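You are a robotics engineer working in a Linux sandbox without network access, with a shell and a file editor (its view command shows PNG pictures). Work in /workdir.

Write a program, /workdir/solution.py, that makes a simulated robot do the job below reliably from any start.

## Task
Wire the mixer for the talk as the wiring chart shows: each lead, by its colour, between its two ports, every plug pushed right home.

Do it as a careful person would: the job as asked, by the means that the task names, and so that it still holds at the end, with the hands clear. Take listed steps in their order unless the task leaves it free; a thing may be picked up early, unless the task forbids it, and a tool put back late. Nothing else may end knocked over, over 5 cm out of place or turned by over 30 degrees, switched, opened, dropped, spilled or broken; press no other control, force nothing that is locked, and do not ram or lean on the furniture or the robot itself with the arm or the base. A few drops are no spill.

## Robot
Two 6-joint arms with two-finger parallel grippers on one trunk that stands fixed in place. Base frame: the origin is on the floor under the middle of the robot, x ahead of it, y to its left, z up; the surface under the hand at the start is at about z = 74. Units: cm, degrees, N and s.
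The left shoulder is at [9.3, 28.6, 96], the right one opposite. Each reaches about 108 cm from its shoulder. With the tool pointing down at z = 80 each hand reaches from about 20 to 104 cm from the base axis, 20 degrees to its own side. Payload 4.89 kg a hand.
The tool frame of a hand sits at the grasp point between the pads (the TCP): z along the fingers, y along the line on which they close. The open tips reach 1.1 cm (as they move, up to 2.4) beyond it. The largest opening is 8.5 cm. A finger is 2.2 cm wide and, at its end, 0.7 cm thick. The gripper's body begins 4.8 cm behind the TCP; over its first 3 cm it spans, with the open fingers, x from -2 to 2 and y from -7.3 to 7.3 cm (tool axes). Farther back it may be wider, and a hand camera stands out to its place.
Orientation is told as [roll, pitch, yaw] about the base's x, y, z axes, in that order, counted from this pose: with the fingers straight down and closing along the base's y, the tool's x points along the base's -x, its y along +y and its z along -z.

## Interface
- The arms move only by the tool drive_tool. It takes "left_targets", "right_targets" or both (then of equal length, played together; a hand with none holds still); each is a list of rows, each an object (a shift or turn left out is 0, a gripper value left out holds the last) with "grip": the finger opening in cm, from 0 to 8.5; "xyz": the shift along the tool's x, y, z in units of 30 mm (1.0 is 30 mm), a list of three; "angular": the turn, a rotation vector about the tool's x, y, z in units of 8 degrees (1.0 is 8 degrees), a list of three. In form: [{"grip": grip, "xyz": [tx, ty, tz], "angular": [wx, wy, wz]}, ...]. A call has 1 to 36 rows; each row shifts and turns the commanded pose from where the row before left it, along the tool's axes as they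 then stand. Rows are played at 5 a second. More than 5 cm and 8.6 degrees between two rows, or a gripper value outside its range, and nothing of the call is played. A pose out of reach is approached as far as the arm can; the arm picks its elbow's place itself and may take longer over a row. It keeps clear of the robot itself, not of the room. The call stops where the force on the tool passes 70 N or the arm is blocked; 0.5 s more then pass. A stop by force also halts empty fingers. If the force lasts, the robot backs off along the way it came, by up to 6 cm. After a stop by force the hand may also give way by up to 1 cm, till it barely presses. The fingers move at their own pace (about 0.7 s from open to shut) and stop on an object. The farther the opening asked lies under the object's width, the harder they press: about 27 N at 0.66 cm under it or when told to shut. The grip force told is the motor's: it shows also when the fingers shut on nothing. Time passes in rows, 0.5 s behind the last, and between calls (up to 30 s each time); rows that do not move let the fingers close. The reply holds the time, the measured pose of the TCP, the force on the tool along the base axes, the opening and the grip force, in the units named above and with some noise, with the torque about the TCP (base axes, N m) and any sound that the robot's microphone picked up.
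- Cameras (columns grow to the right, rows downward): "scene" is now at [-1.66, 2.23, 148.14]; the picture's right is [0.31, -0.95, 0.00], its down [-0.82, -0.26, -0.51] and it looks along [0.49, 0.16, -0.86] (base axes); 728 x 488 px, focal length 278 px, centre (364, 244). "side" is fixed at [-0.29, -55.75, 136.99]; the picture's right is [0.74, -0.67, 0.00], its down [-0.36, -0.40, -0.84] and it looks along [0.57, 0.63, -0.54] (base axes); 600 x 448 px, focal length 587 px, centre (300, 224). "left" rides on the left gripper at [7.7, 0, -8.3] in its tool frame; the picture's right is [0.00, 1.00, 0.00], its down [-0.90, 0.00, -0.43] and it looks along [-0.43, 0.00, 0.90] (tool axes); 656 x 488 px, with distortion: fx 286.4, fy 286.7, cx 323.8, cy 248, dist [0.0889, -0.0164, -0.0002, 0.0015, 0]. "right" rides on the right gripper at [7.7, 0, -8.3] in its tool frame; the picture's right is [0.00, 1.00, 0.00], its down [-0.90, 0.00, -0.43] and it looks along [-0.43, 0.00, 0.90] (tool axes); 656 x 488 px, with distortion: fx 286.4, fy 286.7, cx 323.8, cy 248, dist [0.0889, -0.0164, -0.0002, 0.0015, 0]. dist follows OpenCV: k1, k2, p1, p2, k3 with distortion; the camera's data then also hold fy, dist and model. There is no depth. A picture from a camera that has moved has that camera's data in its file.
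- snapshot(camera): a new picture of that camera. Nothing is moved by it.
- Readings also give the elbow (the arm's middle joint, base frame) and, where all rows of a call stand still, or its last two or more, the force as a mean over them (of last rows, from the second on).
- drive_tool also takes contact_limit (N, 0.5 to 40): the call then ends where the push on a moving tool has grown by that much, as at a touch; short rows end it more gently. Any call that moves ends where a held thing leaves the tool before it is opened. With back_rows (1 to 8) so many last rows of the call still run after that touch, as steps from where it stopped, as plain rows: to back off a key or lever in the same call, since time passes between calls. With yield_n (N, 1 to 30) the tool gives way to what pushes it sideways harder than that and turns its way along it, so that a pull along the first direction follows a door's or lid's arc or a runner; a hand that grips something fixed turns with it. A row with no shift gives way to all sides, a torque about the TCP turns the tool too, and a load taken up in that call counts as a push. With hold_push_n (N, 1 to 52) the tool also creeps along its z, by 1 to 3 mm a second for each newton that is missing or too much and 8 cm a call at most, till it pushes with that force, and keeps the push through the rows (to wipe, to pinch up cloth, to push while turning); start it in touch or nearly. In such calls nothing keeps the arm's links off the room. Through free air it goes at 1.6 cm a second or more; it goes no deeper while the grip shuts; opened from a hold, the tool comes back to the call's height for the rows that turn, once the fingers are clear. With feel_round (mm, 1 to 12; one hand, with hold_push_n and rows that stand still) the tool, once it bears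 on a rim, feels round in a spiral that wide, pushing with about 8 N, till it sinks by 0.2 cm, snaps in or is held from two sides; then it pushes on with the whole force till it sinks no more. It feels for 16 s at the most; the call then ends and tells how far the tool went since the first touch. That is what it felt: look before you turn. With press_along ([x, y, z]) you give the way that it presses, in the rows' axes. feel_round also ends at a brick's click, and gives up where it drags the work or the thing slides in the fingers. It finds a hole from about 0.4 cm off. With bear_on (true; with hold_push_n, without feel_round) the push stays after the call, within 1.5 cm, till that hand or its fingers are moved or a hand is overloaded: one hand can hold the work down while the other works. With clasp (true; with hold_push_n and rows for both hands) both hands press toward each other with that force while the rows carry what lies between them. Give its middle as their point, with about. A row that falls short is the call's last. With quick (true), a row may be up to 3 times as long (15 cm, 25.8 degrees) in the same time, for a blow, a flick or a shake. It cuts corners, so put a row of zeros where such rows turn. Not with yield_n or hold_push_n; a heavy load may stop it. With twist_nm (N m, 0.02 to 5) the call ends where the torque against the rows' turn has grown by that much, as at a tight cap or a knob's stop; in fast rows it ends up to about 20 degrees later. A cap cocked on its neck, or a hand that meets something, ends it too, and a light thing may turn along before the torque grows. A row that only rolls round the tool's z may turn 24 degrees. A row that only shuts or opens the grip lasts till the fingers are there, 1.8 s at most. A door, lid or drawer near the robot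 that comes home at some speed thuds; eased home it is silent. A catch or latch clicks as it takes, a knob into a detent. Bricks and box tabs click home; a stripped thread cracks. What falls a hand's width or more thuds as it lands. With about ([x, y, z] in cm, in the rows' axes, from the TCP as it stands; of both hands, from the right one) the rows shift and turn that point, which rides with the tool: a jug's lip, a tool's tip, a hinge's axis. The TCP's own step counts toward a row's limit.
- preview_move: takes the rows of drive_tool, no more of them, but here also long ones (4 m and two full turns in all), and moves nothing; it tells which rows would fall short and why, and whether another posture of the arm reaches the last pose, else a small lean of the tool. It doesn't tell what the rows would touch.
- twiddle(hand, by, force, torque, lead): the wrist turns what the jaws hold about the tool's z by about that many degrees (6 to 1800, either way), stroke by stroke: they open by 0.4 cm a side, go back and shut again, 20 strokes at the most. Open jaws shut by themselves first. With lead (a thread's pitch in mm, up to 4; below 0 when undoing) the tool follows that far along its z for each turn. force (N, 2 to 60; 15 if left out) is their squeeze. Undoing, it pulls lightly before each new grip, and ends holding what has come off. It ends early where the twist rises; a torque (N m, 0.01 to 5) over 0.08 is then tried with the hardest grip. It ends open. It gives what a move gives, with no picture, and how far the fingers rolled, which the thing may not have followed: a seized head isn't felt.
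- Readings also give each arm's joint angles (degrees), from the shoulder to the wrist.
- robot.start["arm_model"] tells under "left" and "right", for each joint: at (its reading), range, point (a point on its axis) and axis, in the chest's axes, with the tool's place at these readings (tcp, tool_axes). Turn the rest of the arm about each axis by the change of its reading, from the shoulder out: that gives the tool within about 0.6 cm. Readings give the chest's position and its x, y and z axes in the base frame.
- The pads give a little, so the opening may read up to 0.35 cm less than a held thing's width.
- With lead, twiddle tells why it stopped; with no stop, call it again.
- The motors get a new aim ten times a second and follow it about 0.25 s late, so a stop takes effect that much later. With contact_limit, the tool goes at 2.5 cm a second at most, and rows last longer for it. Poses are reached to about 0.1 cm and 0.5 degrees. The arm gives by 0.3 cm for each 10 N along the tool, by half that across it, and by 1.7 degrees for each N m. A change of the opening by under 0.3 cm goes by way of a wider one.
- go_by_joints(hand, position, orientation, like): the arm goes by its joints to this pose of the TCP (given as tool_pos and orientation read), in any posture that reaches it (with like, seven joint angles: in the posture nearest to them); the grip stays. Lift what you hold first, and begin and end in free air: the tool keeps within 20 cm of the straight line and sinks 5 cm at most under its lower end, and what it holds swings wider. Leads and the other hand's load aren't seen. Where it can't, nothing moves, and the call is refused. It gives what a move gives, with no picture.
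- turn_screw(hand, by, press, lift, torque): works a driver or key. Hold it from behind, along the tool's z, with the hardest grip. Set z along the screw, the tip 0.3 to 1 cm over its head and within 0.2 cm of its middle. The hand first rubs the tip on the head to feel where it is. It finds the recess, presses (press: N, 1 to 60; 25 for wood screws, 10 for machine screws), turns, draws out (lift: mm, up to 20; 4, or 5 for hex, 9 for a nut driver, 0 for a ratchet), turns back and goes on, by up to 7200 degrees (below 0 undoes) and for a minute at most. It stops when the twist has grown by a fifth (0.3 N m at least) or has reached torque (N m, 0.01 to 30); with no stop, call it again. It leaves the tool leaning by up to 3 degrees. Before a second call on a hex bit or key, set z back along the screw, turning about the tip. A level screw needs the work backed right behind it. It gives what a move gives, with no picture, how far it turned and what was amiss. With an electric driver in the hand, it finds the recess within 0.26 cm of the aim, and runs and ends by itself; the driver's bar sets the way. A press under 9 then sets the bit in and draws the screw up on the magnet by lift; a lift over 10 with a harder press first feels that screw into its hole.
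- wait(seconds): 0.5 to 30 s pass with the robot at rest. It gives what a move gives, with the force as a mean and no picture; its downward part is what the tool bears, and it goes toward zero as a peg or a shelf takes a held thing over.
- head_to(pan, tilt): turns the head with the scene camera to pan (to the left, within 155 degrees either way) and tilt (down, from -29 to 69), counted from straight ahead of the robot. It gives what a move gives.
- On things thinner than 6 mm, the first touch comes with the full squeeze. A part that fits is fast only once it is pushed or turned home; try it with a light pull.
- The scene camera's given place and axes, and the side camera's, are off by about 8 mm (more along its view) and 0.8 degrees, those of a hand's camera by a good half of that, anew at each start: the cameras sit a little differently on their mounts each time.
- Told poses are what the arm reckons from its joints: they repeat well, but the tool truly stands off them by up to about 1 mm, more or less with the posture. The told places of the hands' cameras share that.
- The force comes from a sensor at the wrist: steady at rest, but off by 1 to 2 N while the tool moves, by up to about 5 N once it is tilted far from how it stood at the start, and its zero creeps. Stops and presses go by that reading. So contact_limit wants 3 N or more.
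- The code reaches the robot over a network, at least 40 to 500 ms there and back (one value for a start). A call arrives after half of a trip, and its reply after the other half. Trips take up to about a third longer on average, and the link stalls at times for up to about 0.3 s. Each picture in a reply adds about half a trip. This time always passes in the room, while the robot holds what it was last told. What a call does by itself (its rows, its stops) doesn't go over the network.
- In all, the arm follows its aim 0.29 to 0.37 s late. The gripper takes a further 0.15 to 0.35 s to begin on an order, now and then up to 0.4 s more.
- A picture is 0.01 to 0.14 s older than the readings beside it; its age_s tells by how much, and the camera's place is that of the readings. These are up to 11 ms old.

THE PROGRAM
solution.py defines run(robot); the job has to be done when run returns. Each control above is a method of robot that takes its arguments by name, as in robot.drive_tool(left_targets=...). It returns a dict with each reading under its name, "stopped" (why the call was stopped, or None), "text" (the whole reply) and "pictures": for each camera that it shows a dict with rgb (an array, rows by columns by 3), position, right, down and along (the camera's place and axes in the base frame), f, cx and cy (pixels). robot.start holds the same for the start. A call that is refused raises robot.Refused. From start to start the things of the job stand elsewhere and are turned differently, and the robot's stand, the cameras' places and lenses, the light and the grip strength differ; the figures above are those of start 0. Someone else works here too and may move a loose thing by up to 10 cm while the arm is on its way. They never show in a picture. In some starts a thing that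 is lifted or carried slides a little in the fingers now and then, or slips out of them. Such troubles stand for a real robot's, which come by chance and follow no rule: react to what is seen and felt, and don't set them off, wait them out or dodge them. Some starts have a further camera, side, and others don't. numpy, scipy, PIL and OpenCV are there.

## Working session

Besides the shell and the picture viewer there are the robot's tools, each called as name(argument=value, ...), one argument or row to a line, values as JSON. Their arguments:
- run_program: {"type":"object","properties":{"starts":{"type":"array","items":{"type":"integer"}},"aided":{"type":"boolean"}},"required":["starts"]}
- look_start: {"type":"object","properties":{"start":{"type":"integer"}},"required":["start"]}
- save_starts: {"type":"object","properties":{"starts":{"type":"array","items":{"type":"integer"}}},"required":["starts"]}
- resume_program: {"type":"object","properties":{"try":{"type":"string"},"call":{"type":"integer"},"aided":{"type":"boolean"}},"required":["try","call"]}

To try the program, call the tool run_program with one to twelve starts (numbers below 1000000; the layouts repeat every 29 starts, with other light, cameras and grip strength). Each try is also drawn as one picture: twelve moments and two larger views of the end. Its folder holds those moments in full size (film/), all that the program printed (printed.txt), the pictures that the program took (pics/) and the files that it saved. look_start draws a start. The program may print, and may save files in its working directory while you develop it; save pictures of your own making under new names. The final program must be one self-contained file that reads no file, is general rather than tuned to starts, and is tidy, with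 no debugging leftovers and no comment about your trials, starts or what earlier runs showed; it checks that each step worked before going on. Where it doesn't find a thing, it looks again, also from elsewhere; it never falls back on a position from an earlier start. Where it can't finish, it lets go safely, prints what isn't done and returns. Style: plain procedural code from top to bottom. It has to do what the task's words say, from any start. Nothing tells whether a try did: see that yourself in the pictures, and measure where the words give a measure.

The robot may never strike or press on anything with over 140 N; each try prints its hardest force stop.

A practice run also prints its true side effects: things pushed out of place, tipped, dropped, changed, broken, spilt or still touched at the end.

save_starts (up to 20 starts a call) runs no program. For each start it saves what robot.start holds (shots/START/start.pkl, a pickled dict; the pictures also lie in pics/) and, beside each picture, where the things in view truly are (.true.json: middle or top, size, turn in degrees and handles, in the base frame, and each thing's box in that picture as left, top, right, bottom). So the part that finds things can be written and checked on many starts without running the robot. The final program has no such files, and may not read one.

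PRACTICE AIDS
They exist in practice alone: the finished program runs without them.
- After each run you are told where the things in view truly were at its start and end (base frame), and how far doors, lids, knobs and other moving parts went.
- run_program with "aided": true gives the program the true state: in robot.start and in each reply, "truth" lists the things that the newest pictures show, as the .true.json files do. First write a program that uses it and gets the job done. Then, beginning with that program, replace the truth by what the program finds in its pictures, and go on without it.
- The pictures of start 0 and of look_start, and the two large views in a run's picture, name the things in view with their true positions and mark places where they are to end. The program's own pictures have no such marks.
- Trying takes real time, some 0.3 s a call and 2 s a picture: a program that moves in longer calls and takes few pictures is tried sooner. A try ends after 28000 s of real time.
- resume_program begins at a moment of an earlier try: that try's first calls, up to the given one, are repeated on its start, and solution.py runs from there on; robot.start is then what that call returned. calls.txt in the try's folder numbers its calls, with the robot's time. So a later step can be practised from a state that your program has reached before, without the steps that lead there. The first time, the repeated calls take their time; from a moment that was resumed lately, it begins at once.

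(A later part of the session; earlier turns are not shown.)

```bash
cd /workdir; cat src/45_inhand.py src/50_free.py src/60_main.py
```

```text
# ---------------------------------------------------------------- plugging in

def arc_points(hand_at, centre, axis, along, radius, angles):
    """Points on the upper side of a circle round a held plug's axis, in the base frame."""
    axes = tool_axes(*hand_at[3:])
    side = np.array([0.0, 1.0, 0.0])
    ring = np.outer(np.cos(angles), np.cross(axis, side)) + np.outer(np.sin(angles), side)
    return hand_at[:3] + (centre[..., None, :] + along * axis + radius * ring) @ axes.T


def pitched(axis, angle):
    """A held plug's axis with its tip raised by an angle."""
    return Rotation.from_rotvec([0.0, -angle, 0.0], degrees=True).apply(axis)


def measure_hold(desk, hold, view):
    """How a held plug has moved: along itself, across and along the fingers, and its pitch; None if it is unclear."""
    hand_at, rgb, radius = stance(desk, hold.hand), view['image'], hold.plug.radius
    shade = rgb[..., 2] - 0.7 * rgb[..., 0] if hold.colour == 'white' else tint(rgb, hold.colour)
    shade = np.maximum(shade, 0) / (rgb.max(-1) + 25)
    along, across = np.meshgrid(np.arange(-1.3, 1.3, 0.02), np.arange(-0.3, 0.3, 0.02))
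    centres = hold.centre + along[..., None] * hold.axis + across[..., None] * [0.0, 1.0, 0.0]
    angles = np.linspace(-1.3, 1.3, 15)
    marks = ((BARREL / 2 - 0.05, radius - 0.02, 1), (-BARREL / 2, 0.58 * radius, -1))
    seen, clear = [], []
    for end, size, sign in marks:
        inner, outer = (sample(view, arc_points(hand_at, centres, hold.axis, end + gap, size + gap, angles), shade)
                        for gap in (-0.09, 0.09))
        edge = cv2.GaussianBlur(np.sqrt(np.maximum(sign * (inner - outer), 0)).mean(-1), (0, 0), 1.5) ** 2
        best = centres[np.unravel_index(edge.argmax(), edge.shape)]
        seen.append(project(view, arc_points(hand_at, best, hold.axis, end, size, [0.0]))[0])
        clear.append(edge.max())

    def misses(change):
        centre, axis = hold.centre + change[0] * hold.axis + [0.0, change[1], change[2]], pitched(hold.axis, change[3])
        model = [project(view, arc_points(hand_at, centre, axis, end, size, [0.0]))[0] for end, size, _ in marks]
        return np.r_[np.ravel(np.subtract(model, seen)) / 0.7, change / [0.2, 0.2, 0.2, 3.0]]

    change = least_squares(misses, np.zeros(4)).x
    note('inhand', hold.colour, hold.hand, 'raw', -misses(np.zeros(4))[:4] * 0.7, 'clear', np.array(clear), 'change', change)
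    return change if min(clear) > 0.07 else None


def plug_stance(desk, hold, device, gap, offset=(0.0, 0.0)):
    """The stance with a held plug's barrel that far in front of its port, and offset to the left and upward."""
    centre, yaw = socket(desk, hold.colour, device)
    centre = np.r_[centre[:2], desk.table + PORT_HEIGHT + SAG + offset[1]] + offset[0] * beside(yaw)
    return stance_for(hold, centre - (BARREL / 2 + gap) * ahead(yaw), yaw)


def sight_port(desk, hold, device):
    """Carry a plug to above its port, and measure the port anew."""
    for side in (2.25, -2.25, 6.75, -6.75):
        carry(desk, hold, plug_stance(desk, hold, device, 4.85, (side, 11.0)))
        moved = update_port(desk, hold.hand, look(desk, hold.hand), hold.colour, device)
        if moved is not None and moved < 1.5:
            return
    raise Trouble(f'the port of the {hold.colour} plug is not to be seen')


def line_up(desk, hold, device):
    """Hold a plug in front of its port, and allow for how it has moved in the fingers; gives that hold."""
    gap = 4.2 if within_reach(hold.hand, [plug_stance(desk, hold, device, 4.5)]) else max(PIN[hold.colour] + 0.9, 2.6)
    guide(desk, hold, plug_stance(desk, hold, device, gap + 0.65, (0.0, 3.0)), plug_stance(desk, hold, device, gap))
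    change = measure_hold(desk, hold, look(desk, hold.hand))
    if change is None:
        return hold
    along, across, sunk, pitch = change - np.clip(change, [0, 0, -0.07, -1.2], [0, 0, 0.07, 1.2])
    hold = SimpleNamespace(**dict(vars(hold), centre=hold.centre + along * hold.axis + [0.0, across, sunk],
                                  axis=pitched(hold.axis, pitch), lean=hold.lean - [pitch, 0.0]))
    if not -8 < pitch < 6 or max(abs(along), abs(sunk)) > 0.6:
        raise Trouble(f'the {hold.colour} plug sits askew in the fingers')
    return hold


def feel(desk, hold, lever):
    """The force on a hand, and the torque in N cm about a point that rides with it."""
    arm = tool_axes(*stance(desk, hold.hand)[3:]) @ lever
    torque = 100 * np.array(desk.reading[hold.hand + '_wrist_torque']) - np.cross(arm, force(desk, hold.hand))
    return np.array([force(desk, hold.hand), torque])


def nudge(desk, hold, shift, turn=np.zeros(3), lever=np.zeros(3)):
    """Shift a hand's aim a little and turn it about a point; tells whether something was heard to snap."""
    axes = tool_axes(*stance(desk, hold.hand)[3:])
    shift = shift - np.cross(np.radians(turn), axes @ lever)
    drive(desk, hold.hand, [{'xyz': (shift @ axes / 3).tolist(), 'angular': (turn @ axes / 8).tolist()}])
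    return 'snap' in desk.reading['text']


def regrip(desk, hold, slid):
    """Let go of a plug that stands in its socket, and take it again level and further back by as much as it slid."""
    now = stance(desk, hold.hand)
    yaw = now[3] - hold.turn
    centre = now[:3] + tool_axes(*now[3:]) @ hold.centre - slid * ahead(yaw)
    set_grip(desk, hold.hand, 2 * hold.plug.radius + 0.6)
    move(desk, hold.hand, stance_for(hold, np.r_[centre[:2], desk.table + PORT_HEIGHT], yaw))
    set_grip(desk, hold.hand, 0.0)


def push_home(desk, hold, device, offset):
    """Push a plug into its port step by step, giving way to all sides; tells how it ended and how deep it went.

    Bearing down on the socket keeps a light device from sliding away while the plug passes the catch. If the
    device slides even so, the plug goes on without side load until the rail behind the device holds against it.
    """
    hand, pin, yaw = hold.hand, PIN[hold.colour], desk.ports[device].yaw
    axes = np.array([ahead(yaw), beside(yaw), UP])
    home = plug_stance(desk, hold, device, 0.0, offset)
    tip, lever = (hold.centre + (BARREL / 2 + part * pin) * hold.axis for part in (1.0, 0.6))

    def tip_error():
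        now = stance(desk, hand)
        return axes @ (now[:3] + tool_axes(*now[3:]) @ tip - home[:3] - tool_axes(*home[3:]) @ tip)

    guide(desk, hold, shifted(home, -(pin + 0.45) * axes[0]), step=0.5)
    drive(desk, hand, [{}, {}])
    rest = feel(desk, hold, lever)
    line = []
    result, bearing_down, easy_depth, regrips = 'stuck', True, -pin, 0
    for _ in range(90):
        depth, aside = tip_error()[0], tip_error()[1:]
        (pull, sideways, down), twist = (feel(desk, hold, lever) - rest) @ axes.T
        line.append(f"{depth:.2f}:{-pull:.0f}({sideways:.0f},{down:.0f})" + (f'[{aside[0]:.2f},{aside[1]:.2f}]' if depth < 0.3 - pin else f'[{twist[1]:.0f},{twist[2]:.0f}]' if abs(twist[1:]).max() > 12 else ''))
        if depth < max(0.4 - pin, -1.5) and -pull > (6.0 if depth < 0.22 - pin else 9.0):
            result = 'missed'
            break
        easy_depth = depth if -pull < 14.5 else easy_depth
        if -pull > 25.0 or depth > easy_depth + 0.6:
            regrips += 1
            if regrips > 2:
                break
            regrip(desk, hold, depth - easy_depth)
            line.append('REGRIP')
            bearing_down = False
            continue
        if depth > 10.0 or not held(desk, hold):
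            break
        bearing_down &= depth < 0.35 and (-pull < 14.5 or depth < -0.1)
        step, turn = 0.3 if 0.5 - pin < depth < -1.4 or depth > 0.35 and -pull < 8.5 else 0.17, np.zeros(3)
        if depth < 0.15 - pin and -pull < 1.5:
            give = -0.7 * aside
        else:
            wanted = np.interp(depth, [-1.3, -0.5], [2.0, 7.0]) if bearing_down and -pull > 4.0 and depth > 0.25 - pin else 0.5
            give = np.array([0.012 * sideways, 0.02 * (down - wanted)])
            step *= 0.3 if abs(wanted - down) > 3.0 else 1.0
            turn[1:] = 0.07 * (twist - np.clip(twist, -10, 10))[1:] * (abs(stance(desk, hand) - home)[[4, 3]] < [4, 20])
        if nudge(desk, hold, np.r_[step, np.clip(give, -0.09, 0.09)] @ axes, turn @ axes, lever):
            nudge(desk, hold, 0.12 * axes[0])
            depth, result = tip_error()[0] - 0.1, 'home'
            line.append(f'{depth:.2f} SNAP {-(feel(desk, hold, lever) - rest)[0] @ axes[0]:.0f}')
            break
    note(hold.colour, device, offset, result, ' '.join(line), 'turned', (stance(desk, hand) - home)[3:])
    for _ in range(5):
        load = axes @ (feel(desk, hold, lever) - rest)[0]
        if np.linalg.norm(load) > 3.0 and result != 'missed':
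            nudge(desk, hold, np.clip(load * [0.014, 0.012, 0.02], -0.2, 0.2) @ axes)
    return result, depth


def plug_in(desk, hold, device):
    """Seat a held plug in its port, feeling round for the hole if it misses, and let go of it."""
    hand, colour = hold.hand, hold.colour
    sight_port(desk, hold, device)
    port = desk.ports[device]
    for count, offset in enumerate(PROBES):
        if count % 3 == 0:
            aimed = line_up(desk, hold, device)
        result, depth = push_home(desk, aimed, device, offset)
        way = ahead(port.yaw)
        if result == 'home':
            if depth > 2.5:
                # The device has slid: it is drawn back to its place by the seated plug.
                before = stance(desk, hand)
                move(desk, hand, shifted(before, -depth * way), step=0.3, contact_limit=9.0)
                move(desk, hand, shifted(stance(desk, hand), 0.8 * way), step=0.15, contact_limit=20.0)
                note('drawn back', before, stance(desk, hand), force(desk, hand))
                depth += (stance(desk, hand) - before)[:3] @ way
            port.centre = port.centre + max(depth - 0.1, 0.0) * way
            desk.seated.add((colour, device))
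            set_grip(desk, hand, 2 * RADIUS[colour] + 1.2)
            desk.hold = None
            return lift_clear(desk, 0.6)
        if result == 'stuck':
            move(desk, hand, shifted(stance(desk, hand), -(depth + PIN[colour] + 0.8) * way), step=0.4)
            break
        nudge(desk, hold, -(depth + PIN[colour] + 0.6) * way)
    raise Trouble(f'the {colour} plug did not go home')


# ---------------------------------------------------------------- freeing a lead

def lift_microphone(desk, hand, name):
    """Take a microphone by its head and hold it out to the hand's side; gives the way that it went."""
    port = desk.ports[name]
    foot, axes = port.centre - PORT_HEIGHT * UP, np.array([ahead(port.yaw), beside(port.yaw), UP])
    head = foot + HEAD @ axes
    rest = SimpleNamespace(**dict(vars(desk), ports={key: value for key, value in desk.ports.items() if key != name}))
    for tilt, turn in product(range(0, 70, 10), (0, -20, 20, -40, 40)):
        grasp = at(hand, head, bearing(hand, head) + turn, tilt)
        route = [shifted(grasp, 9 * UP), grasp]
        if within_reach(hand, route, -1.0) and clearance(rest, route, WIDE) > 1.5:
            break
    else:
        raise Trouble(f'the {hand} hand does not reach the {CHART[name][0]}')
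    travel(desk, hand, route[0], WIDE)
    if not move(desk, hand, grasp, step=0.5, contact_limit=5.0):
        corners = foot + np.array(list(product((0, 5, 10), (-4, 0, 4), (0, 7.8)))) @ axes
        aside, rest.reading = at(hand, [46.0, 45.0 * HANDS[hand], head[2] + 16.0], 0.0, tilt), desk.reading
        way = find_route(rest, hand, aside, WIDE, HEAD[2] + 6.0, [(corners - head) @ tool_axes(*grasp[3:])])
        if way and 4.0 < set_grip(desk, hand, 0.0) < 6.0:
            move(desk, hand, shifted(way[0], [-1.0, 0.0, 2.0]), shifted(way[0], [-1.0, 0.0, 6.0]), step=0.5)
            note('lift', name, grasp, desk.reading[hand + '_gripper_width'], force(desk, hand))
            if force(desk, hand)[2] < -8.0:
                move(desk, hand, *way[1:], step=2.0)
                desk.ports, desk.hand, desk.busy, desk.maps = rest.ports, None, hand, {}
                return way
    set_grip(desk, hand, WIDE)
    move(desk, hand, route[0], step=1.0)
    raise Trouble(f'the {CHART[name][0]} could not be lifted')


def put_microphone_back(desk, name, port, route):
    """Stand a lifted microphone in its place again, a little off the rail, and let go once it is right down."""
    park(desk)
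    hand = desk.hand = desk.busy
    desk.busy, desk.maps = None, {}
    move(desk, hand, *route[:0:-1], step=2.0)
    for back in (1.0, 2.0, 3.5):
        move(desk, hand, shifted(route[0], [-back, 0.0, 7.0]), step=1.0)
        move(desk, hand, shifted(route[0], [-back, 0.0, -1.5]), step=0.3, contact_limit=10.0)
        note('down', stance(desk, hand) - route[0], force(desk, hand))
        if stance(desk, hand)[2] < route[0][2] + 2.0:
            break
    for _ in range(8):
        if force(desk, hand)[2] < -4.0:
            move(desk, hand, shifted(stance(desk, hand), -0.25 * UP))
    note('down', stance(desk, hand) - route[0], force(desk, hand))
    set_grip(desk, hand, WIDE)
    move(desk, hand, shifted(stance(desk, hand), 9 * UP), step=1.0)
    port.centre, desk.ports[name] = port.centre - back * ahead(0), port


def draw_forward(desk, hand, colour, port):
    """Draw a lead by its outer plug towards the robot, till it is off the place of a lifted device."""
    place = lying(colour, port.centre + 5.0 * ahead(port.yaw), port.yaw)
    for back, out in ((23, 0), (19, 14), (23, -10)):
        plug, table = inspect_plug(desk, hand, plug_for(desk, colour, colour))
        front = port.centre + [-back, HANDS[hand] * out, 0.0]
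        spots = [place.centre, front] if plug.centre[0] > port.centre[0] else [front]
        for taker, grasp, crowded in any_grasps(desk, table, plug):
            route = [shifted(grasp, UP)] + [np.r_[spot[:2], grasp[2] + 4.0, grasp[3:]] for spot in spots]
            if taker == hand and within_reach(hand, route) and clearance(desk, route, 1.5) > 0.2:
                break
        else:
            continue
        note('forward', np.array(route), clearance(desk, route, 1.5))
        pick_up(desk, hand, plug, grasp, crowded)
        if move(desk, hand, *route, step=1.0, contact_limit=4.0):
            note('taut', stance(desk, hand), force(desk, hand))
            move(desk, hand, shifted(stance(desk, hand), 2.0 * ahead(0)))
        touch_down(desk, hand, shifted(stance(desk, hand), (grasp[2] - stance(desk, hand)[2]) * UP))
        let_go(desk)
        table = look_down(desk, hand, np.r_[place.centre + [0.0, 0.0, 22.0], 0.0, 0.0, 0.0], 0.1, CABLE_RADIUS)
        points = place.centre + level_grid((-5.5, 5.0), (-4.2, 4.2), 0.0, 0.1) @ [ahead(port.yaw), beside(port.yaw), UP]
        note('left on place', table and 0.01 * np.sum(on_map(table, table.shares[colour], points) > 0.5))
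        if table and 0.01 * np.sum(on_map(table, table.shares[colour], points) > 0.5) < 0.3:
            return
    raise Trouble(f'the {colour} lead stays under a microphone')


def free_lead(desk, colour):
    """Where microphones stand on a lead, lift them in turn with one hand while the other draws the lead out."""
    plugs = search_plugs(desk, colour)
    line = np.linspace(plugs[0].centre, plugs[-1].centre, 60)
    microphones = [name for name in COLOURS if CASES[name] is MICROPHONE]
    for name in sorted(microphones, key=lambda name: -abs(offside(desk, desk.ports[name].centre))):
        port = desk.ports[name]
        if np.linalg.norm((line - port.centre - 5.0 * ahead(port.yaw))[:, :2], axis=1).min() < 3.8:
            hand = 'left' if offside(desk, port.centre) > 0 else 'right'
            route = lift_microphone(desk, other(hand), name)
            try:
                draw_forward(desk, hand, colour, port)
            except (Trouble, desk.robot.Refused) as trouble:
                print(f'{colour} lead: {trouble}')
                empty_hand(desk, colour, True)
            put_microphone_back(desk, name, port, route)


# ---------------------------------------------------------------- the job

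def survey(desk):
    """Lift the hands, find the devices and fit the hands' cameras."""
    for hand in HANDS:
        start = stance(desk, hand)
        move(desk, hand, shifted(start, max(desk.table + 33 - start[2], 0) * UP))
        desk.hand = hand
        park(desk)
    views, fitted = find_devices(desk), []
    for hand in ('right', 'left'):
        fitted += calibrate(desk, hand, views[hand])
    for colour in COLOURS:
        port = desk.ports[colour]
        port.yaw = face_heading(facing(fitted, port), port.centre, colour)
    note({name: (port.centre[:2].round(2).tolist(), round(float(port.yaw), 1)) for name, port in desk.ports.items()})


def offside(desk, point):
    """How far to the left of the mixer a point lies."""
    return point[1] - desk.ports['mixer'].centre[1]


def plug_for(desk, colour, device):
    """The loose plug of a lead for one of its ports: for the device, the one on the device's side."""
    side = np.sign(offside(desk, desk.ports[colour].centre)) * (-1 if device == 'mixer' else 1)
    return max(search_plugs(desk, colour), key=lambda plug: side * plug.centre[1])


def draw_out(desk, hold):
    """Draw a lead outward by its held plug until its other end is out from under the leads that are done."""
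    mixer = desk.ports['mixer'].centre
    side = np.sign(offside(desk, desk.ports[hold.colour].centre))
    places = sorted(mixer[0] - np.arange(10.0, 27.0, 2.0), key=lambda x: abs(x - hold.plug.centre[0] + 3.0))
    for out, x in product((63, 59, 55), places):
        goal = stance_for(hold, np.r_[x, mixer[1] + side * out, desk.table + 16], 90.0 * side)
        route = find_route(desk, hold.hand, goal, 1.4, 14.0, plug_outline(hold))
        if route and clearance(desk, [goal], 1.4) > 1.5:
            stopped = move(desk, hold.hand, *route[1:], step=2.0, contact_limit=5.0)
            note('drawn out', goal, stopped, stance(desk, hold.hand))
            break
    desk.drawn.add(hold.colour)


def connect(desk, colour, device, tries):
    """Put one end of a lead into its port, trying anew where a step fails."""
    barred = False
    for _ in range(tries):
        try:
            if barred:
                drag_plug(desk, plug_for(desk, colour, device))
            barred = False
            hold = take_plug(desk, plug_for(desk, colour, device), device)
            loops = {lead for lead, end in desk.seated if end == 'mixer'}
            if loops and device != 'mixer' and colour not in loops | desk.drawn:
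                draw_out(desk, hold)
            return plug_in(desk, hold, device)
        except (Trouble, desk.robot.Refused) as trouble:
            print(f'{colour} lead: {trouble}')
            note('TROUBLE', colour, device, trouble)
            barred = isinstance(trouble, (Barred, Caught)) and not barred
            empty_hand(desk, device, isinstance(trouble, Caught))


def work_through(desk, ends):
    """Connect these ends in turn; one that fails waits for the others, which may clear its way."""
    for tries, end in product((2, 4), ends):
        if end not in desk.seated:
            connect(desk, *end, tries)


def wire_side(desk, side, any_order):
    """Connect the devices on one side of the mixer: the leads go into the devices first, then into the mixer."""
    leads = [colour for colour in COLOURS if side * offside(desk, desk.ports[colour].centre) > 0]

    def turn(colour):
        try:
            distance = desk.ports['mixer'].centre[0] - plug_for(desk, colour, colour).centre[0]
        except Trouble:
            return np.inf
        return -distance if distance > 22.5 and desk.seated else distance

    # Plugs near the devices go first, before a seated plug bars the way to them. Where leads are
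    # to be drawn out, a plug near the table's edge goes before these, so that it isn't swept over.
    first = sorted((colour for colour in leads if (colour, colour) not in desk.seated), key=turn)
    work_through(desk, [(colour, colour) for colour in first])
    then = sorted(leads, key=lambda colour: -side * slot(colour))
    work_through(desk, [(colour, 'mixer') for colour in then if any_order or (colour, colour) in desk.seated])


def check_ports(desk):
    """Look at the ports that are thought to be done; one that shows no plug of its colour is to be done again."""
    along, across = np.meshgrid(np.arange(-5.5, 1.5, 0.1), np.arange(-2.0, 2.0, 0.1))
    tables = []
    for colour, device in sorted(desk.seated, key=lambda end: socket(desk, *end)[0][1]):
        centre, yaw = socket(desk, colour, device)
        points = centre + along[..., None] * ahead(yaw) + across[..., None] * beside(yaw)

        def plugged():
            return any(cv2.blur(on_map(table, table.shares[colour], points), (24, 9)).max() > 0.75 for table in tables if table)

        for back, aside in ((8, 8), (3, 0), (12, -6)):
            if not plugged():
                goal = np.r_[centre[0] - back, centre[1] + aside, desk.table + 28, 0.0, 0.0, 0.0]
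                tables.append(look_down(desk, desk.hand or 'right', goal, 0.12, PORT_HEIGHT))
        note('check', colour, device, plugged(), len(tables))
        if not plugged():
            desk.seated.remove((colour, device))


def undone(desk):
    return [(colour, device) for colour in COLOURS for device in (colour, 'mixer') if (colour, device) not in desk.seated]


def wire_all(desk):
    """Connect both sides and check the ports, going over what is left a few times."""
    survey(desk)
    for colour in COLOURS:
        try:
            free_lead(desk, colour)
        except Trouble as trouble:
            print(f'{colour} lead: {trouble}')
    for turn in range(3):
        for side in HANDS.values():
            wire_side(desk, side, turn > 0 or not desk.drawn and side > 0)
        check_ports(desk)
        if not undone(desk):
            return


def run(robot):
    desk = SimpleNamespace(robot=robot, reading=robot.start, hand=None, busy=None, hold=None, table=TABLE,
                           ports={}, port_levels={}, seated=set(), drawn=set(), maps={}, mishaps=[],
                           mounts={hand: np.zeros(6) for hand in HANDS}, touch={hand: 0.0 for hand in HANDS})
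    note_desk(desk)
    for step in (wire_all, park):
        try:
            step(desk)
        except (Trouble, robot.Refused) as trouble:
            print(trouble)
            empty_hand(desk, 'mixer', True)
    for colour, device in undone(desk):
        name, label = CHART[colour]
        print(f'Not done: the {colour} lead is not in ' + (f'{label} of the mixer.' if device == 'mixer' else f'the {name}.'))
    if not undone(desk):
        print('All five leads are wired as the chart shows.')
```

```bash
cd /workdir; cat tmp/nt.sh; ls runs/039_start928002; cat runs/039_start928002/printed.txt | head -60; wc -l runs/039_start928002/notes.txt
```

```text
#!/bin/bash
# nt.sh RUN from to : condensed notes
awk -v a=${2:-0} -v b=${3:-99999} '{n=$2; gsub(/[#\]]/,"",n); if (n+0>=a && n+0<=b) print}' runs/$1/notes.txt | grep -v " inhand \| squeezed \| port " | sed -E 's/([0-9]\.[0-9]{2})[0-9]+/\1/g; s/(home|missed|stuck) -.* ([-0-9.]+:[-0-9]+\([^ ]*( [-0-9.]+ SNAP [-0-9]+)?) turned.*/\1 .. \2/; s/stopped in row.*tool got//' | cut -c1-230
calls.txt
film
film.png
log.pkl
notes.txt
pics
printed.txt
replies.txt
solution.py
blue lead: the blue plug does not lie where it can be taken
blue lead: the fingers came down on something at the blue plug
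blue lead: the blue plug does not lie where it can be taken
blue lead: the fingers came down on something at the blue plug
blue lead: the fingers came down on something at the blue plug
white lead: the fingers did not shut on the white lead alone
green lead: the green lead is caught
green lead: the fingers came down on something at the green plug
green lead: the green lead is caught
green lead: the fingers came down on something at the green plug
green lead: the green lead is caught
green lead: the green lead is caught
green lead: the green lead is caught
green lead: the fingers came down on something at the green plug
green lead: the green lead is caught
green lead: the fingers did not shut on the green lead alone
green lead: the fingers came down on something at the green plug
green lead: the fingers came down on something at the green plug
green lead: the green lead is caught
Not done: the yellow lead is not in DC IN of the mixer.
246 runs/039_start928002/notes.txt
```

```bash
cd /workdir; cat tidy.py; cat src/90_dev.py; cat tmp/show.py tmp/seq.py
```

```text
import glob,re
out=[]
for f in sorted(glob.glob('/workdir/src/[1-8]*.py')):
    for l in open(f):
        s=l.strip()
        if s.startswith(('note(','note_desk(','line.append(','line = []')): continue
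        out.append(l)
src=''.join(out)
src=src.replace("""    stopped = move(desk, hold.hand, *route, step=step, contact_limit=5.0)
    if stopped:
""","""    stopped = move(desk, hold.hand, *route, step=step, contact_limit=5.0)
""").replace("stopped = move(desk, hold.hand, *route[1:], step=2.0, contact_limit=5.0)","move(desk, hold.hand, *route[1:], step=2.0, contact_limit=5.0)")
open('/workdir/solution.py','w').write(src)
compile(src,'solution.py','exec')
print(len(src.splitlines()),'lines', 'note' in src)


# ---- dev only
import pickle as _pickle, time as _time
_LOG = []
_DESK = []
def _fmt(a):
    if isinstance(a, (np.ndarray, float, np.floating)): return str(np.round(a, 2).tolist())
    return str(a)
def note(*a):
    t = _DESK[0].reading.get('clock', 0) if _DESK else 0
    with open('notes.txt', 'a') as f: f.write(f'[{t:.0f}s #{_N[0]}] ' + ' '.join(_fmt(x) for x in a) + '\n')
_N = [0]
class _Spy:
    def __init__(self, robot): self._r = robot
    def __getattr__(self, k):
        v = getattr(self._r, k)
        if k in ('drive_tool', 'snapshot', 'wait', 'preview_move', 'head_to', 'go_by_joints'):
            def f(*a, **kw):
                r = v(*a, **kw); _N[0] += 1
                if k == 'snapshot':
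                    cam = kw['camera']; d = _DESK[0]
                    _LOG.append(dict(n=_N[0], cam=cam, pic={q: w for q, w in r['pictures'][cam].items() if q != 'rgb'}, truth=r.get('truth'), mount=d.mounts.get(cam), table=d.table,
                                     ports={q: (w.centre.copy(), w.yaw) for q, w in d.ports.items() if w}, seated=set(d.seated), reading={q: w for q, w in d.reading.items() if q not in ('pictures', 'arm_model', 'truth')}))
                    _pickle.dump(_LOG, open('log.pkl', 'wb'))
                elif k != 'preview_move' or 'short' in r['text']:
                    with open('replies.txt', 'a') as fh: fh.write(f'#{_N[0]} {k} ' + str({q: (w if 'targets' not in q else len(w)) for q, w in kw.items()}) + ' ' + r['text'].replace('\n', ' | ') + '\n')
                return r
            return f
        return v
def note_desk(desk):
    desk.robot = _Spy(desk.robot); _DESK.append(desk)
def new_desk(robot):
    desk = SimpleNamespace(robot=robot, reading=robot.start, hand=None, busy=None, table=74.0, ports={}, seated=set(), drawn=set(), mishaps=[], touch={hand: 0.0 for hand in HANDS}, port_levels={}, maps={}, hold=None, mounts={hand: np.zeros(6) for hand in HANDS})
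    note_desk(desk)
    return desk
exec(open('tmp/lib.py').read())
# show.py run ncols scale crop(u0,v0,u1,v1|-) call-numbers...
d=sys.argv[1]; L=pickle.load(open(d+'/log.pkl','rb')); n=int(sys.argv[2]); sc=float(sys.argv[3]); crop=sys.argv[4]
F=sorted([f for f in glob.glob(d+'/pics/*.png') if '/000_' not in f],key=lambda f:int(f.split('/')[-1].split('_')[0]))[-len(L):]
ims=[]
for a in sys.argv[5:]:
    i=min(range(len(L)),key=lambda i:abs(L[i]['n']-int(a)))
    im=cv2.imread(F[i])
    if crop!='-':
        u0,v0,u1,v1=map(int,crop.split(',')); im=im[v0:v1,u0:u1]
        im=(255*(im/255.)**0.65).astype(np.uint8)
    im=cv2.resize(im,None,fx=sc,fy=sc,interpolation=cv2.INTER_CUBIC if sc>1 else cv2.INTER_AREA)
    cv2.putText(im,f"#{L[i]['n']} {L[i]['cam'][0]}",(4,16),0,.55,(0,255,255),1); ims.append(im)
cv2.imwrite('tmp/a.png',tile(ims,n))
import glob,cv2,sys,numpy as np
d,a,b,n,sc=sys.argv[1],int(sys.argv[2]),int(sys.argv[3]),int(sys.argv[4]),float(sys.argv[5]); st=int(sys.argv[6]) if len(sys.argv)>6 else 1
F=sorted([f for f in glob.glob(d+'/pics/*.png') if '/000_' not in f],key=lambda f:int(f.split('/')[-1].split('_')[0]))
ims=[]
for i in range(a,min(b,len(F)),st):
    im=cv2.imread(F[i])[:340]
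    im=cv2.resize((255*(im/255.)**0.75).astype(np.uint8),None,fx=sc,fy=sc,interpolation=cv2.INTER_AREA)
    cv2.putText(im,f"{i}:"+F[i].split('/')[-1][:-4],(4,14),0,.45,(0,255,255),1); ims.append(im)
while len(ims)%n: ims.append(ims[0]*0)
cv2.imwrite('tmp/b.png',np.vstack([np.hstack(ims[i:i+n]) for i in range(0,len(ims),n)])); print(len(F))
```

```bash
cd /workdir; tmp/nt.sh 039_start928002 0 99999 | cut -c1-190 | head -190
```

```text
[70s #43] calibrate right [0.35, 0.04, 0.52] [-0.47, -0.02, -0.14] z 78.27 n {'mixer': 40, 'yellow': 1, 'red': 1, 'blue': 6, 'green': 6, 'white': 4} res 0.09 0.27
[70s #43] calibrate right [0.35, 0.04, 0.52] [-0.47, -0.02, -0.14] z 78.27 n {'mixer': 40, 'yellow': 1, 'red': 1, 'blue': 6, 'green': 6, 'white': 4} res 0.09 0.26
[70s #43] calibrate right [0.35, 0.04, 0.52] [-0.47, -0.02, -0.14] z 78.27 n {'mixer': 40, 'yellow': 1, 'red': 1, 'blue': 6, 'green': 6, 'white': 4} res 0.09 0.26
[104s #69] calibrate left [-0.05, 0.08, -0.15] [-0.01, -0.06, -0.26] z 78.18 n {'mixer': 41, 'yellow': 4, 'red': 4, 'blue': 7, 'green': 5, 'white': 2} res 0.09 0.29
[104s #69] calibrate left [-0.05, 0.08, -0.15] [0.0, -0.06, -0.26] z 78.18 n {'mixer': 41, 'yellow': 4, 'red': 4, 'blue': 7, 'green': 4, 'white': 2} res 0.09 0.28
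[104s #69] calibrate left [-0.05, 0.08, -0.15] [-0.0, -0.06, -0.26] z 78.18 n {'mixer': 41, 'yellow': 4, 'red': 4, 'blue': 6, 'green': 4, 'white': 2} res 0.09 0.28
[104s #69] {'mixer': ([60.94, 3.09], 0.0), 'yellow': ([56.2, 41.44], 29.5), 'red': ([58.62, 32.82], -6.5), 'blue': ([59.94, 21.33], 1.5), 'green': ([60.95, -16.86], 0.0), 'white': ([59.51, -
[118s #75] search yellow [([41.8, 27.0], 104, 1.19), ([52.2, -24.1], -68, 1.16)]
[118s #75] search red [([34.6, -16.3], -102, 1.19), ([45.2, 35.2], 80, 1.09)]
[118s #75] search blue [([55.9, 30.0], 92, 1.15), ([56.8, -22.4], -88, 1.12)]
[118s #75] search green [([42.8, 16.6], 98, 1.2), ([52.5, -34.9], -78, 1.13)]
[118s #75] search white [([45.1, 18.9], 96, 1.2), ([48.3, -31.9], -56, 1.19)]
[118s #75] search yellow [([41.8, 27.0], 104, 1.19), ([52.2, -24.1], -68, 1.16)]
[118s #75] search red [([34.6, -16.3], -102, 1.19), ([45.2, 35.2], 80, 1.09)]
[118s #75] search blue [([55.9, 30.0], 92, 1.15), ([56.8, -22.4], -88, 1.12)]
[118s #75] search blue [([55.9, 30.0], 92, 1.15), ([56.8, -22.4], -88, 1.12)]
[131s #78] inspect blue [55.88, 30.23, 74.58] 91.5 1.16 clean True 0.0
[131s #78] TROUBLE blue blue the blue plug does not lie where it can be taken
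[148s #87] search blue [([56.8, -22.4], -88, 1.13), ([55.9, 30.0], 92, 1.11)]
[156s #93] drag blue [44.91, 17.74, 74.2] 99.48 -72.24 [-8.91, -4.53, 0.0]
[167s #98] above 0.91
[167s #98] TROUBLE blue blue the fingers came down on something at the blue plug
[185s #107] search red [([34.6, -16.3], -102, 1.16), ([45.2, 35.2], 78, 1.12)]
[189s #110] inspect red [45.14, 35.25, 74.58] 79.5 1.15 clean True 0.0
[205s #118] pick red left [45.01, 34.54, 76.62, 79.5, 15.0, 0.0] above -0.04 gap 0.02 F [0.2, 0.3, 0.9] 16.4 hold [-0.19, -0.0, 2.06]
[248s #147] red red (0.0, 0.0) home .. -0.10:10(-1,5) -0.02 SNAP 13
[272s #161] search yellow [([52.1, -24.2], -68, 1.21), ([41.2, 26.8], 86, 1.1), ([49.0, -15.2], 105, 0.73), ([41.5, 12.1], 116, 0.7)]
[278s #164] inspect yellow [41.24, 26.81, 74.58] 87.0 1.03 clean False 0.05
[278s #164] shift yellow [41.24, 26.81, 74.58] 87.0 to [44.23, 26.66, 74.58] 87.0
[294s #172] pick yellow left [41.23, 26.61, 76.42, 87.0, 0.0, 0.0] above -0.01 gap 0.05 F [-0.4, 0.5, 0.8] 16.0 hold [-0.28, 0.0, 1.92]
[317s #183] inspect yellow [44.01, 27.12, 74.58] 81.0 1.25 clean True 0.0
[334s #191] pick yellow left [43.89, 26.37, 76.62, 81.0, 15.0, 0.0] above -0.03 gap 0.03 F [-0.2, 0.5, 0.1] 15.8 hold [-0.14, -0.0, 2.21]
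[373s #214] yellow yellow (0.0, 0.0) home .. 0.08:9(1,8) 0.15 SNAP 13
[391s #225] search blue [([56.8, -22.4], -88, 1.16), ([55.9, 30.1], 88, 1.11)]
[396s #228] inspect blue [55.88, 30.23, 74.58] 91.5 1.15 clean True 0.0
[396s #228] TROUBLE blue blue the blue plug does not lie where it can be taken
[413s #237] search blue [([55.9, 30.1], 90, 1.13), ([56.8, -22.4], -88, 1.12)]
[431s #248] rake blue [56.05, 23.55, 74.2] 0.86 0.65 above -0.02
[435s #249] raked [-7.01, -0.06, 0.08] [-0.8, 0.7, -0.4]
[448s #256] search blue [([50.5, 29.8], 80, 1.14), ([56.8, -22.0], -87, 1.12)]
[453s #259] inspect blue [50.48, 30.0, 74.58] 79.5 1.16 clean True 0.0
[468s #267] pick blue left [50.35, 29.29, 76.62, 79.5, 15.0, 0.0] above -0.03 gap 0.03 F [0.0, 0.6, 0.6] 15.9 hold [-0.15, 0.0, 2.06]
[512s #297] blue blue (0.0, 0.0) home .. -0.04:10(0,7) 0.03 SNAP 13
[524s #304] search yellow [([49.4, -6.3], -60, 1.21)]
[530s #307] inspect yellow [49.36, -6.25, 74.58] -60.0 1.17 clean False 1.51
[530s #307] shift yellow [49.36, -6.25, 74.58] -60.0 to [53.25, -4.0, 74.58] -60.0
[545s #315] pick yellow left [49.26, -6.07, 76.42, -60.0, 0.0, 0.0] above 0.36 gap 0.44 F [-0.1, 0.4, -0.1] 15.8 hold [-0.27, -0.0, 2.28]
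[570s #327] inspect yellow [53.36, -4.12, 74.58] -54.0 1.20 clean False 0.61
[570s #327] shift yellow [53.36, -4.12, 74.58] -54.0 to [53.14, 1.28, 74.58] -54.0
[586s #335] pick yellow left [53.25, -3.96, 76.42, -54.0, 0.0, 0.0] above 0.36 gap 0.44 F [-0.2, 0.6, -0.1] 15.0 hold [-0.24, 0.0, 2.3]
[609s #346] inspect yellow [53.73, 0.11, 74.58] -45.0 1.19 clean True 0.0
[626s #354] pick yellow left [53.2, 0.64, 76.62, -45.0, 15.0, 0.0] above -0.02 gap 0.04 F [-0.6, 0.1, 0.4] 16.6 hold [-0.15, 0.0, 2.26]
[663s #375] yellow mixer (0.0, 0.0) home .. -0.30:13(-0,6) -0.02 SNAP 10
[676s #383] search red [([42.6, 4.0], -88, 1.14)]
[681s #386] inspect red [42.48, 4.08, 74.58] -90.0 1.12 clean True 0.05
[696s #394] pick red left [42.48, 4.8, 76.62, -90.0, 15.0, 0.0] above 0.01 gap 0.07 F [-1.4, 0.3, 2.1] 15.4 hold [-0.17, -0.0, 2.13]
[742s #424] red mixer (0.0, 0.0) home .. -0.21:10(0,5) -0.05 SNAP 10
[759s #434] search blue [([55.8, -18.1], -66, 1.11)]
[768s #439] inspect blue [55.94, -18.32, 74.58] -66.0 1.19 clean True 0.0
[768s #439] shift blue [55.94, -18.32, 74.58] -66.0 to [47.1, -20.61, 74.58] -66.0
[786s #447] pick blue right [55.53, -18.28, 76.69, -66.0, 0.0, 10.0] above -0.06 gap 0.0 F [-0.2, -0.7, -0.9] 19.6 hold [-0.19, -0.0, 2.05]
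[809s #458] inspect blue [47.11, -21.05, 74.58] -87.0 1.12 clean False 0.86
[809s #458] shift blue [47.11, -21.05, 74.58] -87.0 to [41.11, -21.36, 74.58] -87.0
[818s #463] above 1.35
[818s #463] TROUBLE blue mixer the fingers came down on something at the blue plug
[831s #469] search blue [([47.2, -20.9], -88, 1.08)]
[836s #475] drag blue [47.08, -17.09, 74.2] 93.54 -6.04 [-3.89, 9.21, 0.0]
[853s #483] pick blue right [47.08, -17.09, 76.42, 93.54, 0.0, 0.0] above 0.01 gap 0.07 F [-1.1, 0.1, 0.4] 40.6 hold [-0.04, 0.0, 2.3]
[873s #491] search blue [([41.4, -13.5], -129, 1.16)]
[879s #494] inspect blue [41.26, -13.88, 74.58] -129.0 1.21 clean False 0.88
[879s #494] shift blue [41.26, -13.88, 74.58] -129.0 to [36.6, -10.1, 74.58] -129.0
[888s #499] above 0.96
[888s #499] TROUBLE blue mixer the fingers came down on something at the blue plug
[902s #505] search blue [([41.8, -14.0], -126, 1.15)]
[908s #508] inspect blue [41.69, -14.23, 74.58] -126.0 1.20 clean False 0.15
[908s #508] shift blue [41.69, -14.23, 74.58] -126.0 to [36.84, -10.7, 74.58] -126.0
[923s #516] pick blue right [41.34, -14.71, 76.42, -126.0, 0.0, 0.0] above 0.52 gap 0.58 F [-0.6, -0.6, -0.4] 15.8 hold [0.58, -0.0, 2.36]
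[947s #527] inspect blue [36.81, -11.13, 74.58] -148.5 1.20 clean True 0.0
[971s #537] pick blue left [37.42, -10.75, 76.62, -148.5, 15.0, 0.0] above 0.01 gap 0.07 F [0.4, 0.1, -0.2] 14.7 hold [-0.21, 0.0, 2.04]
[1021s #567] blue mixer (0.0, 0.0) home .. -0.04:9(1,5) 0.10 SNAP 10
[1040s #579] search green [([37.2, 24.2], 135, 1.21), ([41.3, -14.4], -74, 1.16)]
[1040s #579] search white [([45.8, 16.9], 123, 1.19), ([37.6, -8.3], -140, 1.19)]
[1040s #579] search white [([45.8, 16.9], 123, 1.19), ([37.6, -8.3], -140, 1.19)]
[1049s #582] inspect white [37.39, -8.49, 74.58] -138.0 1.20 clean True 0.0
[1066s #590] pick white left [37.96, -7.98, 76.62, -138.0, 15.0, 0.0] above 0.01 gap 0.07 F [0.4, -0.2, 0.3] 16.0 hold [-0.19, -0.0, 2.23]
[1115s #615] white white (0.0, 0.0) home .. -0.20:11(2,5) 0.13 SNAP 10
[1135s #627] search green [([36.9, 24.5], 134, 1.2), ([40.7, -15.7], -92, 1.15)]
[1146s #632] inspect green [40.7, -16.17, 74.58] -91.5 1.12 clean True 0.0
[1161s #640] pick green right [40.72, -15.45, 76.62, -91.5, 15.0, 0.0] above -0.03 gap 0.03 F [-1.7, 0.9, -0.8] 16.4 hold [-0.22, -0.0, 2.12]
[1182s #644] drawn out [36.96, -59.13, 91.98, -89.65, 14.8, 0.19]  [38.26, -44.8, 90.61, -90.12, 15.0, 0.29]
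[1230s #671] green green (0.0, 0.0) home .. -0.15:10(0,6) 0.02 SNAP 11
[1252s #685] search white [([48.9, 9.2], 140, 0.98)]
[1274s #694] inspect white [48.51, 9.01, 74.58] 133.5 0.91 clean False 0.37
[1274s #694] shift white [48.51, 9.01, 74.58] 133.5 to [45.3, 8.03, 74.58] 133.5
[1297s #703] pick white left [48.09, 9.44, 76.42, 133.5, 0.0, 0.0] above -0.01 gap 0.05 F [0.3, 1.5, 0.2] 19.3 hold [0.59, 0.0, 1.9]
[1320s #714] inspect white [43.62, 9.23, 74.58] 84.0 0.89 clean False 0.80
[1320s #714] shift white [43.62, 9.23, 74.58] 84.0 to [46.92, 11.9, 74.58] 84.0
[1336s #722] pick white left [43.6, 9.03, 76.42, 84.0, 0.0, 0.0] above 0.63 gap 0.69 F [0.4, 0.3, 2.4] 5.7 hold [-0.15, 0.0, 2.56]
[1338s #723] TROUBLE white mixer the fingers did not shut on the white lead alone
[1351s #729] search white [([43.7, 8.9], 86, 1.21)]
[1356s #735] drag white [44.33, -1.47, 74.2] 100.01 -10.37 [1.04, -9.95, 0.0]
[1373s #743] pick white left [44.33, -1.47, 76.42, 100.02, 0.0, 0.0] above 0.0 gap 0.06 F [-0.2, -0.4, 0.3] 42.7 hold [-0.04, -0.0, 2.24]
[1393s #751] search white [([46.3, 1.6], 69, 1.18)]
[1402s #756] inspect white [46.44, 2.06, 74.58] 67.5 1.19 clean False 0.0
[1402s #756] shift white [46.44, 2.06, 74.58] 67.5 to [39.51, 4.93, 74.58] 67.5
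[1419s #764] pick white right [46.36, 1.87, 76.42, 67.5, 0.0, 0.0] above -0.01 gap 0.05 F [-1.9, -0.6, -0.3] 21.1 hold [-0.19, -0.0, 1.94]
[1443s #775] inspect white [39.55, 4.83, 74.58] 67.5 1.22 clean True 0.0
[1459s #783] pick white right [39.26, 4.13, 76.62, 67.5, 15.0, 0.0] above -0.02 gap 0.04 F [-0.8, -0.3, -0.8] 19.1 hold [-0.21, 0.0, 2.25]
[1501s #808] white mixer (0.0, 0.0) home .. -0.24:13(0,7)[-16,1] 0.05 SNAP 11
[1514s #816] search green [([48.7, 6.8], 152, 1.09)]
[1520s #819] inspect green [48.52, 6.67, 74.58] 153.0 1.12 clean False 0.12
[1520s #819] shift green [48.52, 6.67, 74.58] 153.0 to [47.81, 1.98, 74.58] 153.0
[1536s #827] pick green right [48.7, 6.58, 76.42, 153.0, 0.0, 0.0] above 0.0 gap 0.44 F [-1.5, 0.0, -1.2] 15.3 hold [-0.17, 0.0, 2.15]
[1541s #830] stopped  [48.25, 3.85, 80.02, 153.3, 0.1, -0.5] [-1.3, 2.7, -1.2]
[1541s #830] TROUBLE green mixer the green lead is caught
[1564s #840] search green [([48.8, 6.9], 148, 1.06)]
[1570s #846] drag green [48.55, -5.22, 74.2] 33.47 -12.64 [-5.24, -8.52, 0.0]
[1580s #851] above 0.41
[1580s #851] TROUBLE green mixer the fingers came down on something at the green plug
[1592s #857] search green [([48.8, 7.1], 147, 1.06)]
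[1599s #860] inspect green [48.73, 6.9, 74.58] 148.5 1.09 clean False 0.33
[1599s #860] shift green [48.73, 6.9, 74.58] 148.5 to [47.66, 2.28, 74.58] 148.5
[1614s #868] pick green right [48.22, 7.21, 76.42, 148.5, 0.0, 0.0] above -0.01 gap 0.05 F [-2.3, -0.7, -1.3] 13.4 hold [0.57, 0.0, 1.79]
[1620s #871] stopped  [47.51, 4.1, 80.0, 148.8, -0.1, -0.1] [0.7, 2.9, -1.5]
[1620s #871] TROUBLE green mixer the green lead is caught
[1644s #881] search green [([48.9, 7.2], 142, 1.05)]
[1650s #887] drag green [44.07, -6.88, 74.2] 20.30 -14.87 [-4.14, -9.1, 0.0]
[1660s #892] above 0.41
[1660s #892] TROUBLE green mixer the fingers came down on something at the green plug
[1673s #898] search green [([48.9, 7.2], 142, 1.07)]
[1679s #901] inspect green [48.74, 7.13, 74.58] 144.0 1.05 clean False 0.31
[1679s #901] shift green [48.74, 7.13, 74.58] 144.0 to [47.31, 2.61, 74.58] 144.0
[1695s #909] pick green right [48.26, 7.48, 76.42, 144.0, 0.0, 0.0] above 0.01 gap 0.07 F [-1.5, -1.2, -0.9] 15.2 hold [0.64, 0.0, 1.78]
[1700s #912] stopped  [47.23, 4.31, 80.06, 144.6, 0.4, -0.2] [-0.3, 3.2, -0.8]
[1700s #912] TROUBLE green mixer the green lead is caught
[1724s #922] search green [([49.0, 7.5], 138, 1.06)]
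[1730s #928] drag green [52.6, 2.15, 74.2] 81.90 -6.47 [-0.74, -9.97, 0.0]
[1746s #936] pick green right [52.6, 2.15, 76.42, 81.9, 0.0, 0.0] above 0.01 gap 0.07 F [-1.7, -0.5, -0.9] 42.5 hold [0.03, -0.0, 2.28]
[1771s #950] search green [([51.9, 5.6], 105, 0.95)]
[1781s #955] inspect green [51.4, 6.08, 74.58] 109.5 1.04 clean False 0.80
[1781s #955] shift green [51.4, 6.08, 74.58] 109.5 to [47.16, 4.57, 74.58] 109.5
[1796s #963] pick green left [50.97, 7.3, 76.42, 109.5, 0.0, 0.0] above 0.32 gap 0.44 F [-0.4, 0.4, 0.5] 14.7 hold [1.27, -0.0, 2.16]
[1803s #967] stopped  [49.53, 6.03, 79.9, 109.7, 0.4, 0.1] [-0.2, 4.8, 0.0]
[1803s #967] TROUBLE green mixer the green lead is caught
[1825s #977] check white white True 1
[1825s #977] check green green True 1
[1825s #977] check white mixer True 1
[1825s #977] check blue mixer True 1
[1825s #977] check red mixer True 1
[1828s #980] check yellow mixer True 2
[1828s #980] check blue blue True 2
[1828s #980] check red red True 2
[1828s #980] check yellow yellow True 2
[1831s #983] search green [([50.7, 5.9], 122, 1.06)]
[1837s #986] inspect green [50.33, 6.44, 74.58] 121.5 1.09 clean False 1.05
[1837s #986] shift green [50.33, 6.44, 74.58] 121.5 to [46.49, 4.09, 74.58] 121.5
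[1852s #994] pick green left [50.43, 6.27, 76.42, 121.5, 0.0, 0.0] above 0.36 gap 0.44 F [-0.5, 0.1, 0.5] 17.9 hold [-0.23, -0.0, 2.12]
[1857s #997] stopped  [48.34, 5.12, 80.03, 121.4, 0.1, -0.7] [0.6, 2.3, -0.2]
[1857s #997] TROUBLE green mixer the green lead is caught
[1879s #1007] search green [([51.1, 6.0], 112, 1.09)]
[1885s #1013] drag green [52.47, 1.4, 74.2] 74.19 -5.1 [-4.71, -8.82, 0.0]
[1896s #1018] above 0.15
[1896s #1018] TROUBLE green mixer the fingers came down on something at the green plug
[1909s #1024] search green [([51.4, 6.0], 108, 1.09)]
[1915s #1027] inspect green [50.84, 6.94, 74.58] 111.0 1.07 clean False 0.51
[1915s #1027] shift green [50.84, 6.94, 74.58] 111.0 to [46.64, 5.33, 74.58] 111.0
[1930s #1035] pick green left [50.62, 7.5, 76.42, 111.0, 0.0, 0.0] above 0.36 gap 0.44 F [-0.6, -0.4, 0.0] 17.7 hold [0.61, 0.0, 2.13]
[1938s #1039] stopped  [48.15, 5.84, 79.95, 111.3, -0.0, 0.0] [1.5, 3.2, -0.7]
[1938s #1039] TROUBLE green mixer the green lead is caught
[1960s #1049] search green [([51.4, 6.5], 99, 1.08)]
[1966s #1055] drag green [40.77, -7.95, 74.2] 31.29 -18.0 [-8.66, -5.01, 0.0]
[1981s #1063] pick green left [40.77, -7.95, 76.42, 31.29, 0.0, 0.0] above 0.01 gap 0.07 F [0.4, -0.5, 0.2] 42.7 hold [0.02, -0.0, 2.2]
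[1981s #1063] TROUBLE green mixer the fingers did not shut on the green lead alone
[1994s #1069] search green [([51.4, 6.5], 100, 1.08)]
[2000s #1072] inspect green [50.95, 7.57, 74.58] 103.5 1.05 clean False 0.56
[2000s #1072] shift green [50.95, 7.57, 74.58] 103.5 to [46.58, 6.52, 74.58] 103.5
[2010s #1077] above 0.87
[2010s #1077] TROUBLE green mixer the fingers came down on something at the green plug
[2024s #1083] search green [([51.7, 6.4], 94, 1.07)]
[2030s #1089] drag green [38.46, -9.88, 74.2] 65.86 -23.08 [-8.53, 5.22, 0.0]
[2046s #1097] pick green left [38.46, -9.88, 76.42, 65.86, 0.0, 0.0] above -0.01 gap 0.05 F [-0.1, -0.2, 0.0] 42.4 hold [-0.01, -0.0, 2.24]
[2064s #1105] search green [([50.9, 6.5], 74, 1.05)]
[2069s #1108] inspect green [50.72, 7.47, 74.58] 81.0 1.09 clean False 0.83
[2069s #1108] shift green [50.72, 7.47, 74.58] 81.0 to [46.28, 8.17, 74.58] 81.0
[2079s #1113] above 0.96
[2079s #1113] TROUBLE green mixer the fingers came down on something at the green plug
[2092s #1119] check white white True 1
[2092s #1119] check green green True 1
[2092s #1119] check white mixer True 1
[2092s #1119] check blue mixer True 1
```

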